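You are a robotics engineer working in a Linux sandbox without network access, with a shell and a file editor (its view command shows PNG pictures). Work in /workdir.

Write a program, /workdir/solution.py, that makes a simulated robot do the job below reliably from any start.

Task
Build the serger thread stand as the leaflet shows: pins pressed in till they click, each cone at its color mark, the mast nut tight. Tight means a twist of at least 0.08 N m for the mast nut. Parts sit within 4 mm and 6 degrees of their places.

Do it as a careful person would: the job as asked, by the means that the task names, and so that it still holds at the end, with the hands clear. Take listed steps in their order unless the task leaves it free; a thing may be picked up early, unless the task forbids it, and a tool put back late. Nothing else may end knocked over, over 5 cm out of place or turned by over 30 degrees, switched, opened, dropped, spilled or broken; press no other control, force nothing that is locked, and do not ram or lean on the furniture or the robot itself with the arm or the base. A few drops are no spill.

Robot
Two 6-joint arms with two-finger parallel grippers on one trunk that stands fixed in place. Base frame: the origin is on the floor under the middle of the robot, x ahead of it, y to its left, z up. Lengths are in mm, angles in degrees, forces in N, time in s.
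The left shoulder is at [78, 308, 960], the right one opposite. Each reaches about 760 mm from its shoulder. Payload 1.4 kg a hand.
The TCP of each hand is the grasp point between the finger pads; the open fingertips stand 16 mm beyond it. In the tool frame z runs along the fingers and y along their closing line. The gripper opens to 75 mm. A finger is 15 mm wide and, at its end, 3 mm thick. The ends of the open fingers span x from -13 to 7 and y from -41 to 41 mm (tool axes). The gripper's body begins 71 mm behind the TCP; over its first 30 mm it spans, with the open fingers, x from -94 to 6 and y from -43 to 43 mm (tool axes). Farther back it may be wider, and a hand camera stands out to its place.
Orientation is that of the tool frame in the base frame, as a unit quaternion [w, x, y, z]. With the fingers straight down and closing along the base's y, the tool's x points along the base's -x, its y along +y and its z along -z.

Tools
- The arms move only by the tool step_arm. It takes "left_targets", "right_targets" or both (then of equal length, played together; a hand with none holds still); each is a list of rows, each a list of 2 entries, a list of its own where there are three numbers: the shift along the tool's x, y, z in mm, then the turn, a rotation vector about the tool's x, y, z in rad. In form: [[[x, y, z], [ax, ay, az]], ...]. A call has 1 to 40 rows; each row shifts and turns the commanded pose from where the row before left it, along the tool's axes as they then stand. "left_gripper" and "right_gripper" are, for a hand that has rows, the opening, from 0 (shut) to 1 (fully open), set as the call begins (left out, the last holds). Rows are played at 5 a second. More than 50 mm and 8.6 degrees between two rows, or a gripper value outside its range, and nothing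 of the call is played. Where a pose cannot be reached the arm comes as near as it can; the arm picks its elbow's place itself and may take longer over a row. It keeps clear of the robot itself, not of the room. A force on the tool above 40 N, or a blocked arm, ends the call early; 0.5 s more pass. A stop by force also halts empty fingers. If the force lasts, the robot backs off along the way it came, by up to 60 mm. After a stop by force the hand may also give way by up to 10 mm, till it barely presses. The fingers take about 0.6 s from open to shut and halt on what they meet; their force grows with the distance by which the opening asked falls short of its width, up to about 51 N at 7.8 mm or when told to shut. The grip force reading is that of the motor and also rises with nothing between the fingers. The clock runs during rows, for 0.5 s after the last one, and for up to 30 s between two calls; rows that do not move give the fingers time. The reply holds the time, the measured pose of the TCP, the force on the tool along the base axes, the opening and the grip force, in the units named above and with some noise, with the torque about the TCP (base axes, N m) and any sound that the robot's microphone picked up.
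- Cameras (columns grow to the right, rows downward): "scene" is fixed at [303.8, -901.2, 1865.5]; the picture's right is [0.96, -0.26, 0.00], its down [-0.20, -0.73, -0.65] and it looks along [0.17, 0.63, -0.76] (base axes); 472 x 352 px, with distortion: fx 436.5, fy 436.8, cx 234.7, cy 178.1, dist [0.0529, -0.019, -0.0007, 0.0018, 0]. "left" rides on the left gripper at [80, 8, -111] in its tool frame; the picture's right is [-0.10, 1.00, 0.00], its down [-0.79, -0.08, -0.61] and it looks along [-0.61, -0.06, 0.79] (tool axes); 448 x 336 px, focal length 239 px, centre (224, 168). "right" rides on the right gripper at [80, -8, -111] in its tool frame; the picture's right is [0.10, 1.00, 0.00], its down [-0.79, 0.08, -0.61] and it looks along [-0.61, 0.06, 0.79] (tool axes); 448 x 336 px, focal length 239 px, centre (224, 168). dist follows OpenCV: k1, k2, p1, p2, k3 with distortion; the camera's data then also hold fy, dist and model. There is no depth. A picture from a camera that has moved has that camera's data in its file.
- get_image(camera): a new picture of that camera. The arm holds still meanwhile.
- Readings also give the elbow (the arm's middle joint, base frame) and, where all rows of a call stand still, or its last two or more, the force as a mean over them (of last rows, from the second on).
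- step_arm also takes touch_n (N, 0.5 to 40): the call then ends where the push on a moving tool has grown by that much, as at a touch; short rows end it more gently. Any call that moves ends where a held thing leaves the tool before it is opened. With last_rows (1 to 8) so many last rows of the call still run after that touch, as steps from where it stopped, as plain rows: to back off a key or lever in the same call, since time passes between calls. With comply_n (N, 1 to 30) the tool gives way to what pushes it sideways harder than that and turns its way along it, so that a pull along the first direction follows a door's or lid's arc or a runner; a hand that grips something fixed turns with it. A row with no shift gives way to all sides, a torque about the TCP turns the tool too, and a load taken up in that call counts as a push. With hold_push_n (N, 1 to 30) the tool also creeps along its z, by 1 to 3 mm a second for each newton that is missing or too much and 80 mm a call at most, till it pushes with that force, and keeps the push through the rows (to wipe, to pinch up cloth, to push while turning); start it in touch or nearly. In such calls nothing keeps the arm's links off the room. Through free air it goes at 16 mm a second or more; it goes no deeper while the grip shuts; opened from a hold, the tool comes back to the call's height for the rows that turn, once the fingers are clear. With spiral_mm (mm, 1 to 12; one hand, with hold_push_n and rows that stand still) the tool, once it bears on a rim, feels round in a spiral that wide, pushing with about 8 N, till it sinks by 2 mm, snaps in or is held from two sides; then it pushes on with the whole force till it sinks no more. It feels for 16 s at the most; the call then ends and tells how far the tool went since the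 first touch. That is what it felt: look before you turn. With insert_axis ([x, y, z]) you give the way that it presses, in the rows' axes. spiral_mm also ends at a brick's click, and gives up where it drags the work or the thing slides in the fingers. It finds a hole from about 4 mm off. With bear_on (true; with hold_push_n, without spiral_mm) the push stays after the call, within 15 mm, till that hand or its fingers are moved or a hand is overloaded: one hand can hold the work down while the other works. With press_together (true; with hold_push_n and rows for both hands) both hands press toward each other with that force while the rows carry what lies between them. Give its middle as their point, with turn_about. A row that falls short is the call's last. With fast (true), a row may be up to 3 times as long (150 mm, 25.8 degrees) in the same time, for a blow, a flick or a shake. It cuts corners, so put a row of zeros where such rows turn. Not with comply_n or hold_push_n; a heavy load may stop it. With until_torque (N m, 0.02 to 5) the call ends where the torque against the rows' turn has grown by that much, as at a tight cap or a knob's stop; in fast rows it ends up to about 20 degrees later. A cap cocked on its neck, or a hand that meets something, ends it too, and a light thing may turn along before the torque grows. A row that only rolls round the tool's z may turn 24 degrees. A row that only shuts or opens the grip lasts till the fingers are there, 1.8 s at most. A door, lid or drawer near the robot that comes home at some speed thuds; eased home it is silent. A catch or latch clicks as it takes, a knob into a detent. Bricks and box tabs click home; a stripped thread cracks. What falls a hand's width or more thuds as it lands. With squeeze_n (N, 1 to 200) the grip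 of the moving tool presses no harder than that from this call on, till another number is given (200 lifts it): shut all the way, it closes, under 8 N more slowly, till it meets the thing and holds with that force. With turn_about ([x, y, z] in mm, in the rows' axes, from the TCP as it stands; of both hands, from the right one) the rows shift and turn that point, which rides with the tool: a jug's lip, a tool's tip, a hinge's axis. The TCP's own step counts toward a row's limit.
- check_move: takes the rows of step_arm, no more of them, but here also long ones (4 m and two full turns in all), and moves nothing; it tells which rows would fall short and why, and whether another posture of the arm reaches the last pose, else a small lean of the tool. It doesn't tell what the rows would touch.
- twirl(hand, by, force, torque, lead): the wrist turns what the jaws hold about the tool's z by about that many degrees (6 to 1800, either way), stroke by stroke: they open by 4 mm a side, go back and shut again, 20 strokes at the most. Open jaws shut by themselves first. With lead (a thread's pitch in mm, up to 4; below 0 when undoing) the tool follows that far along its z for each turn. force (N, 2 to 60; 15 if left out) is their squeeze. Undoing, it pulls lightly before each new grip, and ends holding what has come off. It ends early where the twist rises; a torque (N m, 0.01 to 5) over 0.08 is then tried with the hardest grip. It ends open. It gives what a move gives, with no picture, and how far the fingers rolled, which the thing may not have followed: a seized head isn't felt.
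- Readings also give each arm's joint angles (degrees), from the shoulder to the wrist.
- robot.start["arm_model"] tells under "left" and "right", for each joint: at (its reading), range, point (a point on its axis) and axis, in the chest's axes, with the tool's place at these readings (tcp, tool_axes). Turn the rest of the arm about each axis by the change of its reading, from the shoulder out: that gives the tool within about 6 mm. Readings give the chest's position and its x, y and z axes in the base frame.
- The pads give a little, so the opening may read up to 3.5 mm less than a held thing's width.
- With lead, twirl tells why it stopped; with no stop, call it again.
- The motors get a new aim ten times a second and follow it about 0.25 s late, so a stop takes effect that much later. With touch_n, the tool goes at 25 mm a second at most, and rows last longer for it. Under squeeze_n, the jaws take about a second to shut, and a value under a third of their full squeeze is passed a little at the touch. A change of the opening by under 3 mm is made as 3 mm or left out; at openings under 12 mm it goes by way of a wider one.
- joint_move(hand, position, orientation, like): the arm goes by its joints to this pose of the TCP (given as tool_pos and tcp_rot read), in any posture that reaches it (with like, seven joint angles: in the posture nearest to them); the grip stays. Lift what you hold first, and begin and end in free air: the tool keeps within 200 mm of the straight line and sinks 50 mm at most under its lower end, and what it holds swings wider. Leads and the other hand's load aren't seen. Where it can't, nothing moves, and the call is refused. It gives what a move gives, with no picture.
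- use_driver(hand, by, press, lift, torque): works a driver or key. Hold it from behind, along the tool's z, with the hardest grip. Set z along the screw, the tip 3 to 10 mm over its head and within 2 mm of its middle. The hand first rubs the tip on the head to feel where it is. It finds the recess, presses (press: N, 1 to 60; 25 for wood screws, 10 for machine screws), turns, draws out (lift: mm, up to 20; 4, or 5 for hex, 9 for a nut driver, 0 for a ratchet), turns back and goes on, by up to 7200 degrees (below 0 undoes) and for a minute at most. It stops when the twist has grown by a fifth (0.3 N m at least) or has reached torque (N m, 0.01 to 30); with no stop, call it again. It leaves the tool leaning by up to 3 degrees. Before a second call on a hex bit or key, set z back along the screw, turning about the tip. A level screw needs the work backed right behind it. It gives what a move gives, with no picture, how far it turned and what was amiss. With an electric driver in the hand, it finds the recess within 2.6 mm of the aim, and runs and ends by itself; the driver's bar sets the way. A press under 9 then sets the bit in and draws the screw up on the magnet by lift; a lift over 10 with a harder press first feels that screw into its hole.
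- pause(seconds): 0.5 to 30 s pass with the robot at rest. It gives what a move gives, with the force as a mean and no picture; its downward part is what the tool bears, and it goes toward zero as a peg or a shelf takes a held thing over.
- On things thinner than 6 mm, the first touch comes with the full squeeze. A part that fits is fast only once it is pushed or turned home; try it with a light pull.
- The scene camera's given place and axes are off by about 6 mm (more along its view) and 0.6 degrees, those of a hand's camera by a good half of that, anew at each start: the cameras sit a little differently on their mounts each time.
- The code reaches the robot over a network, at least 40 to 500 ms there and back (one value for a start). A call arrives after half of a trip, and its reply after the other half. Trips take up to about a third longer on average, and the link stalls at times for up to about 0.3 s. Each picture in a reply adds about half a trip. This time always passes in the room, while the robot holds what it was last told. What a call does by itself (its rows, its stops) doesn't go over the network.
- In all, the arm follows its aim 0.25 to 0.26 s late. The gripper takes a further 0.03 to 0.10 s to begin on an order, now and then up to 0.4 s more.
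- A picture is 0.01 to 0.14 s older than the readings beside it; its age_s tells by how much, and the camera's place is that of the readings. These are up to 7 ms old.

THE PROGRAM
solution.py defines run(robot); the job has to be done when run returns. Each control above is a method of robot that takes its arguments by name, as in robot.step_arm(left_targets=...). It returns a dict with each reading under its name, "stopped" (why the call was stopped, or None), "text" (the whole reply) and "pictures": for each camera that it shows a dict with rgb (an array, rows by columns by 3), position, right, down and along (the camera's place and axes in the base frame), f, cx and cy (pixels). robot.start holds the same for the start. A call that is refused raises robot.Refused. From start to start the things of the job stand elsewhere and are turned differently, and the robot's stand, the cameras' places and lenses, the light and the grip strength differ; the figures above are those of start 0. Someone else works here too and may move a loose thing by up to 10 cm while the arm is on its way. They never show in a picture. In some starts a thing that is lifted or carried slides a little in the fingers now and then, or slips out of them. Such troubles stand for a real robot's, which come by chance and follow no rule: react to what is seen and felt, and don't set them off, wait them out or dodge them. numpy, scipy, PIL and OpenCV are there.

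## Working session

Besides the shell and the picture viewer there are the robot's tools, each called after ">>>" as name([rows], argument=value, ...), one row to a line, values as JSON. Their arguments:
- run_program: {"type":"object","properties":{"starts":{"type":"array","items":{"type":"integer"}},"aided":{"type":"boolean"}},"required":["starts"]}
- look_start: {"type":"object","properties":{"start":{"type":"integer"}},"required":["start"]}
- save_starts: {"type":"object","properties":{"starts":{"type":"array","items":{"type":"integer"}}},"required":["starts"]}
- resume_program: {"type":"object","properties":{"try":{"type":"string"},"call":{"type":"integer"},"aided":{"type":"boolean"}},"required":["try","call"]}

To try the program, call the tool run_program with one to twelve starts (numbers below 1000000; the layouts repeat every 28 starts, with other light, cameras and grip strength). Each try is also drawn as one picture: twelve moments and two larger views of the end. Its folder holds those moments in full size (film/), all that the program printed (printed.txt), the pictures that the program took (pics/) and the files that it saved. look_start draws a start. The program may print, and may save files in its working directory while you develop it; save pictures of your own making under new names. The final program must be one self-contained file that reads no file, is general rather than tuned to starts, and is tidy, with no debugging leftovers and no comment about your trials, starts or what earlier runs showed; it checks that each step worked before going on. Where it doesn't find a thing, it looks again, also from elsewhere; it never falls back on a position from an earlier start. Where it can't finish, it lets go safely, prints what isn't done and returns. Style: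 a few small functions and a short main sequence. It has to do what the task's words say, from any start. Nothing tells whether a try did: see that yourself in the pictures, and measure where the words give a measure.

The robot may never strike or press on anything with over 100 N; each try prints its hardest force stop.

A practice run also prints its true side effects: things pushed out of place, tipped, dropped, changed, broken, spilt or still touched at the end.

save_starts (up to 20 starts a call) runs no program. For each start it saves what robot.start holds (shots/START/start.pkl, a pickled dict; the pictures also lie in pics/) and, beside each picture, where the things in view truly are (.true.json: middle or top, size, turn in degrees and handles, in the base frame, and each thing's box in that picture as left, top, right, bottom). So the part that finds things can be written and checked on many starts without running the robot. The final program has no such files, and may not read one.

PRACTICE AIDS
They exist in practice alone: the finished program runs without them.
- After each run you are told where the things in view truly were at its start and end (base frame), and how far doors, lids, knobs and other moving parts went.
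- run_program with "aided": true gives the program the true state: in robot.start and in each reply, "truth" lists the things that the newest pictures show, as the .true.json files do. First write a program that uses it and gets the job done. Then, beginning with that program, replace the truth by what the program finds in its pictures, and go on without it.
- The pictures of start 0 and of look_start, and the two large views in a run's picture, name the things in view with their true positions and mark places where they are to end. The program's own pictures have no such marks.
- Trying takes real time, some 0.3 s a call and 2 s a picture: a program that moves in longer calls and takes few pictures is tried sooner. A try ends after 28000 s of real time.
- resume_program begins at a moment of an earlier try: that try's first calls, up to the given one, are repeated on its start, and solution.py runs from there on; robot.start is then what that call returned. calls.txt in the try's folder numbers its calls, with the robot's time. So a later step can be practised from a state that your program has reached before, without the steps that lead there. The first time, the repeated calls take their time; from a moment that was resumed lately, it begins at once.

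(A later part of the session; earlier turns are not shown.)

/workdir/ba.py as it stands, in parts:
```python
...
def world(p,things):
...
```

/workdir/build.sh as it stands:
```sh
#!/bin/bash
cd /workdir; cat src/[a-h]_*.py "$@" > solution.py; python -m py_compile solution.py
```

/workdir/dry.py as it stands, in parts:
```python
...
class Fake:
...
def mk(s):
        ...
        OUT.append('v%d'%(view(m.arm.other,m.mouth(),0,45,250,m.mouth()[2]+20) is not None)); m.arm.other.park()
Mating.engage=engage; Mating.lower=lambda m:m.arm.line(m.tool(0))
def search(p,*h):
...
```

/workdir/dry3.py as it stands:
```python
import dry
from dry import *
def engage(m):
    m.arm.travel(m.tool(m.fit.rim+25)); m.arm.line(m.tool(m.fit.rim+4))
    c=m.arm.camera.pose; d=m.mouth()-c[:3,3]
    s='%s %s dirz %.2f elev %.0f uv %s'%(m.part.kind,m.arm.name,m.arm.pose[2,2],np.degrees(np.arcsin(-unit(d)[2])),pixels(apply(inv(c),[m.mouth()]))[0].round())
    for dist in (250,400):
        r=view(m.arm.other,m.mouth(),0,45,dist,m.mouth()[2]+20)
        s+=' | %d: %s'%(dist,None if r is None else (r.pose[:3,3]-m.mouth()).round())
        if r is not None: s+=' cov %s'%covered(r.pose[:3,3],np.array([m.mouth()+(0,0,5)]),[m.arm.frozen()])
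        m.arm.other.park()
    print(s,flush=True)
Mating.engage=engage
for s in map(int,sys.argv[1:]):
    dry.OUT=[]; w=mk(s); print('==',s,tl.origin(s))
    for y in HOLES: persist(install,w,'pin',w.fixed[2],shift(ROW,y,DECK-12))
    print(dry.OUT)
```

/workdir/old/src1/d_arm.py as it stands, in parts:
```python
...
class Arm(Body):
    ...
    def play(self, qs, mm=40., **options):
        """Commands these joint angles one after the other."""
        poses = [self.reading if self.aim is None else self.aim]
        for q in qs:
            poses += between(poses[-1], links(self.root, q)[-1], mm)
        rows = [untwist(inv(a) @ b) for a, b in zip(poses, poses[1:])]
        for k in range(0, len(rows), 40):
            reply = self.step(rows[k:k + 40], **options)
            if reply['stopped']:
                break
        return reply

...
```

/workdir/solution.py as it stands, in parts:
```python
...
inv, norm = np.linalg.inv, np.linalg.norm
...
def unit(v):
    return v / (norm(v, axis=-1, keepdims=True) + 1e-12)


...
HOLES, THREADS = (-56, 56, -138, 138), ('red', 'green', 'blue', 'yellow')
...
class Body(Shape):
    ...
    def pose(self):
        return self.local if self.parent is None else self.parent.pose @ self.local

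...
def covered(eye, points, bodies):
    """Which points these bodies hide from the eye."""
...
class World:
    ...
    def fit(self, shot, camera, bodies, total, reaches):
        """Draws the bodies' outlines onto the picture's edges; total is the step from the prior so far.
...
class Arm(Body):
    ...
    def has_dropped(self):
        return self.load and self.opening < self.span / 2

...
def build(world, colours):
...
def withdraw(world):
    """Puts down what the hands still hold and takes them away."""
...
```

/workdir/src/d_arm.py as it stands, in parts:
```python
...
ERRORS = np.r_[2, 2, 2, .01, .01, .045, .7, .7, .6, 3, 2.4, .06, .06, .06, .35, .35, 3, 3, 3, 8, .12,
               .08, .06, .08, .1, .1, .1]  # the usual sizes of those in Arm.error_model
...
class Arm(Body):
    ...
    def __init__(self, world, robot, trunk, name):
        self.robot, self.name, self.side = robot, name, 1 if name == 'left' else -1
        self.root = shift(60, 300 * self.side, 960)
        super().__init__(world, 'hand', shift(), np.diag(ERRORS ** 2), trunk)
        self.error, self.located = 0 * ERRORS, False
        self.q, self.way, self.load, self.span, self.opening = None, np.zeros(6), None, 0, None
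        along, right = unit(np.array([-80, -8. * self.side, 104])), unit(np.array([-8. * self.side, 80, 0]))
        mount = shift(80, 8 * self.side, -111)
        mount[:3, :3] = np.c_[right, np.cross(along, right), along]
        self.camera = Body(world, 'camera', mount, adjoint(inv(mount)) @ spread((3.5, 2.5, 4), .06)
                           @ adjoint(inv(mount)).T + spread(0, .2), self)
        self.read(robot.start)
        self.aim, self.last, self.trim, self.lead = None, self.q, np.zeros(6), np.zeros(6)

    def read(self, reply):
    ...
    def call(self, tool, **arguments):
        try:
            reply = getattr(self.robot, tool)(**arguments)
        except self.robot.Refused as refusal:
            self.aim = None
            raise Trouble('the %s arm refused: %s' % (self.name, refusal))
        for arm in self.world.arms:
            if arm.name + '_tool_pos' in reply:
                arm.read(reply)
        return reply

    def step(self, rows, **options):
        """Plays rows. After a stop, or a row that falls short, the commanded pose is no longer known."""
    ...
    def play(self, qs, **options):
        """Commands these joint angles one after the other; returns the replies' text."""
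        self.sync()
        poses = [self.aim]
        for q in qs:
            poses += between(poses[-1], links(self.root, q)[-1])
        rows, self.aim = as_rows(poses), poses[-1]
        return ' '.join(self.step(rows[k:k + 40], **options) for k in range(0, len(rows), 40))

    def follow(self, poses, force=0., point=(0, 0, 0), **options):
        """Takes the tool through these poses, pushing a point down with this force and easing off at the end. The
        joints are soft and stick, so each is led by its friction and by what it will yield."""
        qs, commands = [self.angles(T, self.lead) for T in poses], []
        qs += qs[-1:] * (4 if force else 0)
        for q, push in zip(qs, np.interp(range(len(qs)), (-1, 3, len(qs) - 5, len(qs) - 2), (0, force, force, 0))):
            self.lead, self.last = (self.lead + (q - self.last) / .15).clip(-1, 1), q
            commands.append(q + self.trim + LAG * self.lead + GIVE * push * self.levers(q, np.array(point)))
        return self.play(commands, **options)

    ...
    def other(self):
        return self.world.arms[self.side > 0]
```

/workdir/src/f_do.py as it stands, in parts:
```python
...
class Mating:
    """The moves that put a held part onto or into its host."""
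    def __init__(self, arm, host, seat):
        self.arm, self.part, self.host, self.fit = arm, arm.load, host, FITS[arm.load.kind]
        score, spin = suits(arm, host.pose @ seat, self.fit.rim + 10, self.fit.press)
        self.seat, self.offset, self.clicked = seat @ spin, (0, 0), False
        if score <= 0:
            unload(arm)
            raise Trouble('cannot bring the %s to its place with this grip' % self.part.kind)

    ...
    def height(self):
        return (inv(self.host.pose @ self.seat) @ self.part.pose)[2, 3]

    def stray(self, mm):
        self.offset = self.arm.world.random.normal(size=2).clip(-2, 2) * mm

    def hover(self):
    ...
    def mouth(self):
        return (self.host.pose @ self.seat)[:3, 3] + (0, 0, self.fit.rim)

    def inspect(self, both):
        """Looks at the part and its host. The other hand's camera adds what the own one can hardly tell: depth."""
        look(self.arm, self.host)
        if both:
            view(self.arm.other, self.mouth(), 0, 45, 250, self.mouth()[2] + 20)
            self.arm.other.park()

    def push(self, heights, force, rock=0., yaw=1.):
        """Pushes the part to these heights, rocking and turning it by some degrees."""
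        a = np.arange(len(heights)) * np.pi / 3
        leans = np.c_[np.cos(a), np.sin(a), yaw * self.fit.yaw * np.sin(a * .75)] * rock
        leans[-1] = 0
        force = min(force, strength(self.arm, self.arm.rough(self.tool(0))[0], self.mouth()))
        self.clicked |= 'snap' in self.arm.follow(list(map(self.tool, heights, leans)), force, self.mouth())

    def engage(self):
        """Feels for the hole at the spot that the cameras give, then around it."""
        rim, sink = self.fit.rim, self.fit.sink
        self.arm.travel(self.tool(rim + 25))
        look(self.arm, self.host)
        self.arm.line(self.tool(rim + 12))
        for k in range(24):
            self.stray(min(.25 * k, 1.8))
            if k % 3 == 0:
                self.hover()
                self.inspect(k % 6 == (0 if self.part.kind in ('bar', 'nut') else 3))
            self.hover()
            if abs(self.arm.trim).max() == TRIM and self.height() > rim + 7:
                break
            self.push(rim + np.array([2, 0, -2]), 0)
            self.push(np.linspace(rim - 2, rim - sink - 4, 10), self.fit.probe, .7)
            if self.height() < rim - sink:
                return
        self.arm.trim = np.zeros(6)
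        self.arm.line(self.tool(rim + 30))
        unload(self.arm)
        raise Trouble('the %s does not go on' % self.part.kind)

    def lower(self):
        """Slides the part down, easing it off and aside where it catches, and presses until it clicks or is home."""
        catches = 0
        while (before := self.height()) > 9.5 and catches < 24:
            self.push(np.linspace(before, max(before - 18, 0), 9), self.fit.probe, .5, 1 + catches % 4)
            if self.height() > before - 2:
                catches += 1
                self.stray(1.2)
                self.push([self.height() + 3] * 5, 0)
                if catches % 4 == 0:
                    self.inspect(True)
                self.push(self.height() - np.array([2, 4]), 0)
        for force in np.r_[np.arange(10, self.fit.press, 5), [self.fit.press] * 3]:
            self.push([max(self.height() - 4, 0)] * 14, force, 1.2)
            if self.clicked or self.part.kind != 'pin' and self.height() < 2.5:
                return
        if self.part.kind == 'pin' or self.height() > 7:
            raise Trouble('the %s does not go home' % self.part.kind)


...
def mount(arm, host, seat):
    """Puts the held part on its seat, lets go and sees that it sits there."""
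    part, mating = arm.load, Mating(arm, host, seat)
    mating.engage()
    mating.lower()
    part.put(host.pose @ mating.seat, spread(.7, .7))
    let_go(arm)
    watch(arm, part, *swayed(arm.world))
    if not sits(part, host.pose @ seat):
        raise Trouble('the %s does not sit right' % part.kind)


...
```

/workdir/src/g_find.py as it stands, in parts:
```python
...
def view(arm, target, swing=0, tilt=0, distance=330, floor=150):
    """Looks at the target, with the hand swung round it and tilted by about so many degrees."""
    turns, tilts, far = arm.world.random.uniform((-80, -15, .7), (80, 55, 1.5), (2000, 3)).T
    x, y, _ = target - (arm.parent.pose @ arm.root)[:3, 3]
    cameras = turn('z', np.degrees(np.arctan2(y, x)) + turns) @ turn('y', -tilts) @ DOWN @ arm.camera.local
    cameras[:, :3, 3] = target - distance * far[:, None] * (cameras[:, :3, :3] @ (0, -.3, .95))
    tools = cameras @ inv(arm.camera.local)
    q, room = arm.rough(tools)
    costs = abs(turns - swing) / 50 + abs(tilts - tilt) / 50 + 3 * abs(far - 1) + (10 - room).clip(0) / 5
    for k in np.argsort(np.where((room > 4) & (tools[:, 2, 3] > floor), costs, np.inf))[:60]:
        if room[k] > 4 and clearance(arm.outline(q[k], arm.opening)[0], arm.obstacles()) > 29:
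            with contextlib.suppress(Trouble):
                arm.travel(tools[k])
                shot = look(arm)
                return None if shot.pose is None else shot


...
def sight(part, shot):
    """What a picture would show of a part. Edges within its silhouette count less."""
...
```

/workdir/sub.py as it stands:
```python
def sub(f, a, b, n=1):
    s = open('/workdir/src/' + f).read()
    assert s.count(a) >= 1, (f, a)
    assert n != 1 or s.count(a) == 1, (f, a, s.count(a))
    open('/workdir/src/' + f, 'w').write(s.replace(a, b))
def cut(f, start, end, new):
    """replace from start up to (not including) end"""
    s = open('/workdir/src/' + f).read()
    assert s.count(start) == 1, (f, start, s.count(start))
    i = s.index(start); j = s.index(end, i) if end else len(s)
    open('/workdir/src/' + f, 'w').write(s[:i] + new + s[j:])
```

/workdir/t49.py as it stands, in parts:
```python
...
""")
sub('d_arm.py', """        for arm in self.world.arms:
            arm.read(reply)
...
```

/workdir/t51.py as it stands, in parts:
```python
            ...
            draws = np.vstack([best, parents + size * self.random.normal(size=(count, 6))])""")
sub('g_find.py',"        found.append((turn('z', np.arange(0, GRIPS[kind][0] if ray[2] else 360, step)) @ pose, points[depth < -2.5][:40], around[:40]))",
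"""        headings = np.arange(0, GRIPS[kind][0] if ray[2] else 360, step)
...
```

```bash
cd /workdir && export OMP_NUM_THREADS=1 OPENBLAS_NUM_THREADS=1 && cp -r src old/src11 && cat > t52.py <<'E'
from sub import sub
f='d_arm.py'
sub(f,"self.error, self.located = 0 * ERRORS, False","self.error, self.located, self.clicked = 0 * ERRORS, False, False")
sub(f,"""                arm.read(reply)
        return reply
""","""                arm.read(reply)
        self.clicked |= 'snap' in reply['text']
        return reply
""")
sub(f,"""            self.aim = None
        return reply['text']
""","""            self.aim = None
""")
sub(f,'''"""Commands these joint angles one after the other; returns the replies' text."""''','''"""Commands these joint angles one after the other."""''')
sub(f,"        return ' '.join(self.step(rows[k:k + 40], **options) for k in range(0, len(rows), 40))",
"""        for k in range(0, len(rows), 40):
            self.step(rows[k:k + 40], **options)""")
sub(f,"        return self.play(commands, **options)","        self.play(commands, **options)")
f='f_do.py'
sub(f,"self.seat, self.offset, self.clicked = seat @ spin, (0, 0), False","self.seat, self.offset, arm.clicked = seat @ spin, (0, 0), False")
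sub(f,"        self.clicked |= 'snap' in self.arm.follow(","        self.arm.follow(")
sub(f,"""    def stray(self, mm):
        self.offset = self.arm.world.random.normal(size=2).clip(-2, 2) * mm
""",'''    def stray(self, mm, deeper=0):
        """Aims aside at random, and farther along the own camera's line of sight."""
        draws = self.arm.world.random.normal(size=3).clip(-2, 2)
        eye = (inv(self.host.pose @ self.seat) @ self.arm.camera.pose)[:2, 3]
        self.offset = draws[:2] * mm + draws[2] * deeper * unit(eye)
''')
sub(f,"self.stray(min(.25 * k, 1.8))","self.stray(min(.25 * k, 1.6), np.clip(.4 * (k - 6), 0, 2.4))")
sub(f,"""            view(self.arm.other, self.mouth(), 0, 45, 250, self.mouth()[2] + 20)
""","""            for distance in 250, 400:
                if view(self.arm.other, self.mouth(), 0, 45, distance, self.mouth()[2] + 20):
                    break
""")
sub(f,'''        """Slides the part down, easing it off and aside where it catches, and presses until it clicks or is home."""''',
'''        """Slides the part down, easing it off and aside where it catches."""''')
sub(f,"""        for force in np.r_[np.arange(10, self.fit.press, 5), [self.fit.press] * 3]:
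            self.push([max(self.height() - 4, 0)] * 14, force, 1.2)
            if self.clicked or self.part.kind != 'pin' and self.height() < 2.5:
""",'''
    def press(self):
        """Presses ever harder until the part clicks or is home. The jolt of the click may stop the arm."""
        for force in np.r_[np.arange(10, self.fit.press, 5), [self.fit.press] * 3]:
            try:
                self.push([max(self.height() - 4, 0)] * 14, force, 1.2)
            except Trouble:
                if not self.arm.clicked:
                    raise
            if self.arm.clicked or self.part.kind != 'pin' and self.height() < 2.5:
''')
sub(f,"    mating.lower()\n","    mating.lower()\n    mating.press()\n")
f='g_find.py'
sub(f,"""(10 - room).clip(0) / 5
""","""(10 - room).clip(0) / 5
    costs += 2 * covered(target, cameras[:, :3, 3], [arm.other])
""")
sub(f,'"""Looks at the target, with the hand swung round it and tilted by about so many degrees."""',
      '"""Looks at the target, past the other hand, with this one swung round it and tilted by about so many degrees."""')
E
python3 t52.py && ./build.sh && grep -n "'text'" solution.py; sed -i 's/^Mating.engage=engage; Mating.lower=/Mating.press=lambda m:None; Mating.engage=engage; Mating.lower=/' dry.py; (timeout 280 python3 dry3.py 16 1 23 > o1.txt 2>&1 &  timeout 280 python3 dry3.py 0 6 4 > o2.txt 2>&1; wait); cat o1.txt o2.txt; cat runs/040_start353/printed.txt | head -30; cat runs/040_start353/solution.py
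```

```text
621:        self.clicked |= 'snap' in reply['text']
630:        if 'short' in reply['text'] or 'commanded pose' in reply['text']:
736:            if 'short' not in self.call('check_move', **{self.name + '_targets': as_rows([self.aim, *samples])})['text']:
== 16 [565. -70. 751.]
pin right dirz -0.67 elev 36 uv [240.  20.] | 250: None | 400: [-281.  249.  159.] cov [ True]
pin left dirz -0.67 elev 33 uv [219.  36.] | 250: None | 400: [-295. -217.  155.] cov [False]
pin right dirz -0.59 elev 32 uv [242.  11.] | 250: None | 400: [-271.  295.  125.] cov [False]
pin left dirz -0.81 elev 42 uv [221.  53.] | 250: [-175. -178.   81.] cov [False] | 400: [-303. -202.  172.] cov [False]
['p85', 'NOREST', 'p76', 'NOREST', 'p81', 'NOREST', 'p95', 'NOREST']
== 1 [515. -20. 751.]
pin right dirz -0.67 elev 34 uv [234.  33.] | 250: None | 400: [-270.  237.  178.] cov [False]
pin left dirz -0.87 elev 49 uv [217.  50.] | 250: [-217. -159.  112.] cov [False] | 400: [-288. -235.  144.] cov [False]
pin right dirz -0.59 elev 29 uv [236.  25.] | 250: None | 400: [-250.  238.  179.] cov [False]
pin left dirz -0.91 elev 53 uv [218.  60.] | 250: [-208. -183.  128.] cov [False] | 400: [-277. -256.  145.] cov [False]
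['p83', 'NOREST', 'p98', 'NOREST', 'p81', 'NOREST', 'p97', 'NOREST']
== 23 [515.  80. 751.]
pin left dirz -0.87 elev 47 uv [218.  60.] | 250: None | 400: [-302. -211.  166.] cov [False]
pin left dirz -0.91 elev 51 uv [220.  69.] | 250: [-195. -193.  130.] cov [False] | 400: [-278. -244.  178.] cov [False]
pin left dirz -0.67 elev 34 uv [214.  34.] | 250: None | 400: [-295. -151.  205.] cov [False]
pin left dirz -0.95 elev 55 uv [221.  78.] | 250: [-173. -220.  103.] cov [False] | 400: [-261. -238.  165.] cov [False]
['p98', 'NOREST', 'p98', 'NOREST', 'p86', 'NOREST', 'p98', 'NOREST']
== 0 [565. -20. 751.]
pin right dirz -0.59 elev 30 uv [236.  24.] | 250: None | 400: [-312.  250.  114.] cov [False]
pin left dirz -0.67 elev 35 uv [214.  28.] | 250: None | 400: [-279. -236.  157.] cov [False]
pin right dirz -0.41 elev 20 uv [239.   9.] | 250: None | 400: [-338.  188.  110.] cov [False]
pin left dirz -0.81 elev 43 uv [217.  46.] | 250: None | 400: [-289. -242.  146.] cov [False]
['p81', 'NOREST', 'p90', 'NOREST', 'p75', 'NOREST', 'p96', 'NOREST']
== 6 [515.  80. 751.]
pin left dirz -0.87 elev 47 uv [221.  58.] | 250: [-230. -142.   99.] cov [False] | 400: [-308. -215.  122.] cov [False]
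pin left dirz -0.91 elev 51 uv [222.  68.] | 250: [-192. -201.   83.] cov [False] | 400: [-281. -215.  166.] cov [False]
pin left dirz -0.67 elev 35 uv [217.  30.] | 250: None | 400: [-314. -159.  196.] cov [False]
pin left dirz -0.95 elev 55 uv [223.  77.] | 250: [-216. -155.   92.] cov [False] | 400: [-254. -261.  173.] cov [False]
['p98', 'NOREST', 'p98', 'NOREST', 'p86', 'NOREST', 'p98', 'NOREST']
== 4 [415. -20. 751.]
pin left dirz -0.91 elev 50 uv [217.  72.] | 250: [-218. -135.   97.] cov [False] | 400: [-285. -175.  154.] cov [False]
pin left dirz -0.98 elev 58 uv [220.  90.] | 250: [-182. -178.   98.] cov [False] | 400: [-271. -250.  149.] cov [False]
pin right dirz -0.81 elev 43 uv [236.  47.] | 250: [-124.  230.   76.] cov [False] | 400: [-240.  270.  170.] cov [False]
pin left dirz -0.98 elev 58 uv [220.  90.] | 250: [-149. -195.   96.] cov [False] | 400: [-241. -255.  161.] cov [False]
['p97', 'NOREST', 'p99', 'NOREST', 'p91', 'NOREST', 'p99', 'NOREST']
[294.2, 453.8, 973.1] 1.4
['stopped', 'text', 'taken', 'truth', 'pictures'] None None [ 213.2  459.8 1084.1] taken
['stopped', 'text', 'taken', 'truth', 'pictures'] None None [ 213.3  459.8 1084.1] taken
['stopped', 'text', 'every row is in reach', 'truth', 'pictures'] every row is in reach
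def run(robot):
    r = robot.step_arm(left_targets=[[[0, 12, 0], [0, 0, 0]]] * 4)
    print(r['left_tool_pos'], r['t'])
    for _ in range(2):
        r = robot.get_image(camera='left')
        print(list(r), r.get('left_tool_pos'), r.get('t'), r['pictures']['left']['position'], r['text'][:300])
    r = robot.check_move(left_targets=[[[0, 12, 0], [0, 0, 0]]] * 4)
    print(list(r), r['text'])
```

```bash
cd /workdir && export OMP_NUM_THREADS=1 OPENBLAS_NUM_THREADS=1 && python3 - <<'E'
from sub import sub
sub('f_do.py',"""                if not self.arm.clicked:
                    raise
""","""                if self.arm.has_dropped():
                    raise
""")
sub('f_do.py','"""Presses ever harder until the part clicks or is home. The jolt of the click may stop the arm."""',
  '"""Presses ever harder until the part clicks or is home. A stop by force only ends that one push."""')
E
./build.sh && sed -n '/^class Mating/,/^def put_down/p' solution.py; cat > dry4.py <<'E'
import lib
real=(lib.Mating.engage, lib.Mating.lower, lib.Mating.press)
import dry
from dry import *
lib.Mating.engage, lib.Mating.lower, lib.Mating.press = real
_st=Fake.step_arm; N=[0]
def step_arm(s,**k):
    r=dict(_st(s,**k)); r['text']=''
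    if PRESS[0]:
        N[0]+=1
        if N[0]%3==1: r['stopped']='force'
        if N[0]%3==0: r['stopped']='force'; r['text']='heard: snap'
    s.r['text']=''
    return r
Fake.step_arm=step_arm; PRESS=[0]
def press(m):
    PRESS[0]=m.part.kind=='pin'; n=N[0]; real[2](m); PRESS[0]=0; dry.OUT.append('P%d'%(N[0]-n))
lib.Mating.press=press
_v=lib.view
def view(arm,t,*a):
    r=_v(arm,t,*a)
    if a[:2]==(0,45): dry.OUT.append('v%d:%s'%(a[2],r and (r.pose[:3,3]-t).round()))
    return r
lib.view=view
for s in sys.argv[1:]:
    dry.OUT=[]; w=mk(int(s)); lib.build(w,THREADS); lib.withdraw(w); print(s,' '.join(o for o in dry.OUT if o!='NOREST'),flush=True)
E
(timeout 500 python3 dry4.py 16 23 4 > o1.txt 2>&1 &  timeout 500 python3 dry4.py 0 7 14 > o2.txt 2>&1; wait); cat o1.txt o2.txt
```

```text
class Mating:
    """The moves that put a held part onto or into its host."""

    def __init__(self, arm, host, seat):
        self.arm, self.part, self.host, self.fit = arm, arm.load, host, FITS[arm.load.kind]
        score, spin = suits(arm, host.pose @ seat, self.fit.rim + 10, self.fit.press)
        self.seat, self.offset, arm.clicked = seat @ spin, (0, 0), False
        if score <= 0:
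            unload(arm)
            raise Trouble('cannot bring the %s to its place with this grip' % self.part.kind)

    def tool(self, height, lean=(0, 0, 0)):
        rim = self.host.pose @ self.seat @ shift(*self.offset, self.fit.rim)
        return rim @ twist(np.r_[0, 0, 0, np.radians(lean)]) @ shift(z=height - self.fit.rim) @ inv(self.part.local)

    def height(self):
        return (inv(self.host.pose @ self.seat) @ self.part.pose)[2, 3]

    def stray(self, mm, deeper=0):
        """Aims aside at random, and farther along the own camera's line of sight."""
        draws = self.arm.world.random.normal(size=3).clip(-2, 2)
        eye = (inv(self.host.pose @ self.seat) @ self.arm.camera.pose)[:2, 3]
        self.offset = draws[:2] * mm + draws[2] * deeper * unit(eye)

    def hover(self):
        self.arm.approach(self.tool(self.fit.rim + 4), self.part.local[:3, 3])

    def mouth(self):
        return (self.host.pose @ self.seat)[:3, 3] + (0, 0, self.fit.rim)

    def inspect(self, both):
        """Looks at the part and its host. The other hand's camera adds what the own one can hardly tell: depth."""
        look(self.arm, self.host)
        if both:
            for distance in 250, 400:
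                if view(self.arm.other, self.mouth(), 0, 45, distance, self.mouth()[2] + 20):
                    break
            self.arm.other.park()

    def push(self, heights, force, rock=0., yaw=1.):
        """Pushes the part to these heights, rocking and turning it by some degrees."""
        a = np.arange(len(heights)) * np.pi / 3
        leans = np.c_[np.cos(a), np.sin(a), yaw * self.fit.yaw * np.sin(a * .75)] * rock
        leans[-1] = 0
        force = min(force, strength(self.arm, self.arm.rough(self.tool(0))[0], self.mouth()))
        self.arm.follow(list(map(self.tool, heights, leans)), force, self.mouth())

    def engage(self):
        """Feels for the hole at the spot that the cameras give, then around it."""
        rim, sink = self.fit.rim, self.fit.sink
        self.arm.travel(self.tool(rim + 25))
        look(self.arm, self.host)
        self.arm.line(self.tool(rim + 12))
        for k in range(24):
            self.stray(min(.25 * k, 1.6), np.clip(.4 * (k - 6), 0, 2.4))
            if k % 3 == 0:
                self.hover()
                self.inspect(k % 6 == (0 if self.part.kind in ('bar', 'nut') else 3))
            self.hover()
            if abs(self.arm.trim).max() == TRIM and self.height() > rim + 7:
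                break
            self.push(rim + np.array([2, 0, -2]), 0)
            self.push(np.linspace(rim - 2, rim - sink - 4, 10), self.fit.probe, .7)
            if self.height() < rim - sink:
                return
        self.arm.trim = np.zeros(6)
        self.arm.line(self.tool(rim + 30))
        unload(self.arm)
        raise Trouble('the %s does not go on' % self.part.kind)

    def lower(self):
        """Slides the part down, easing it off and aside where it catches."""
        catches = 0
        while (before := self.height()) > 9.5 and catches < 24:
            self.push(np.linspace(before, max(before - 18, 0), 9), self.fit.probe, .5, 1 + catches % 4)
            if self.height() > before - 2:
                catches += 1
                self.stray(1.2)
                self.push([self.height() + 3] * 5, 0)
                if catches % 4 == 0:
                    self.inspect(True)
                self.push(self.height() - np.array([2, 4]), 0)

    def press(self):
        """Presses ever harder until the part clicks or is home. A stop by force only ends that one push."""
        for force in np.r_[np.arange(10, self.fit.press, 5), [self.fit.press] * 3]:
            try:
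                self.push([max(self.height() - 4, 0)] * 14, force, 1.2)
            except Trouble:
                if self.arm.has_dropped():
                    raise
            if self.arm.clicked or self.part.kind != 'pin' and self.height() < 2.5:
                return
        if self.part.kind == 'pin' or self.height() > 7:
            raise Trouble('the %s does not go home' % self.part.kind)


def put_down(arm, rest):
16 p85 P3 p76 P3 p81 P3 p95 P3 h97 P0 h88 P0 h86 P0 h95 R h94 P0 c87 P0 c93 P0 c71 R c96 P0 c94 P0 m93 !216/25 P0 e91 P0 b35> v250:[-201.  -91.  120.] P0 c44 n60 R n69 v250:[-209.  168.   82.] P0 t75/-0.6
23 p98 P3 p98 P3 p86 P3 p98 P3 h95 P0 h67 P0 h88 P0 h93 R h97 P0 c95 P0 c97 P0 c91 P0 c98 P0 m84 !339/23 P0 e81 P0 b35> v250:[-211.   90.   94.] P0 c44 n64 v250:[-258.  130.  103.] P0 t90/-0.6
4 p97 P3 p99 P3 p91 P3 p99 P3 h98 P0 h96 P0 h95 P0 h86 !332/24 P0 c95 P0 c98 P0 c99 P0 c61> [180] !394/23 P0 m93 !361/23 P0 e95 P0 b39> v250:[-175. -137.  124.] P0 c44 n80 R n75 v250:[-216.  191.   80.] P0 t105/-0.7
0 p81 P3 p90 P3 p75 P3 p96 P3 h96 P0 h91 P0 h89 P0 h94 R h94 P0 c90 P0 c93 P0 c94 R c97 P0 c95 P0 m91 !251/25 P0 e90 P0 b37> v250:[-208. -101.   99.] P0 c44 n69 R n68 v250:[-228.  140.   78.] P0 t75/-0.4
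7 p99 P3 p100 P3 p97 P3 p99 P3 h94 P0 h82 P0 h93 P0 h78 R h97 !426/22 P0 c98 P0 c98 P0 c96 P0 c55> [180] R c99 P0 m88 !263/24 P0 e86 P0 b38> v250:[-216.   82.  101.] P0 c44 n58 v250:[-148. -210.   70.] P0 t105/-0.7
14 p96 P3 p98 P3 p78 P3 p99 P3 h96 P0 h91 P0 h93 P0 h95 R h97 P0 c94 P0 c94 P0 c86 P0 c98 P0 m89 !226/25 P0 e88 P0 b34> v250:[-182. -125.  117.] P0 c44 n69 v250:[-167.  189.   82.] P0 t75/-0.6
```

```bash
cd /workdir && ./build.sh && cp solution.py old/final_v2.py && grep -cE "truth|pickle|RESUME" solution.py
```

```text
0
```

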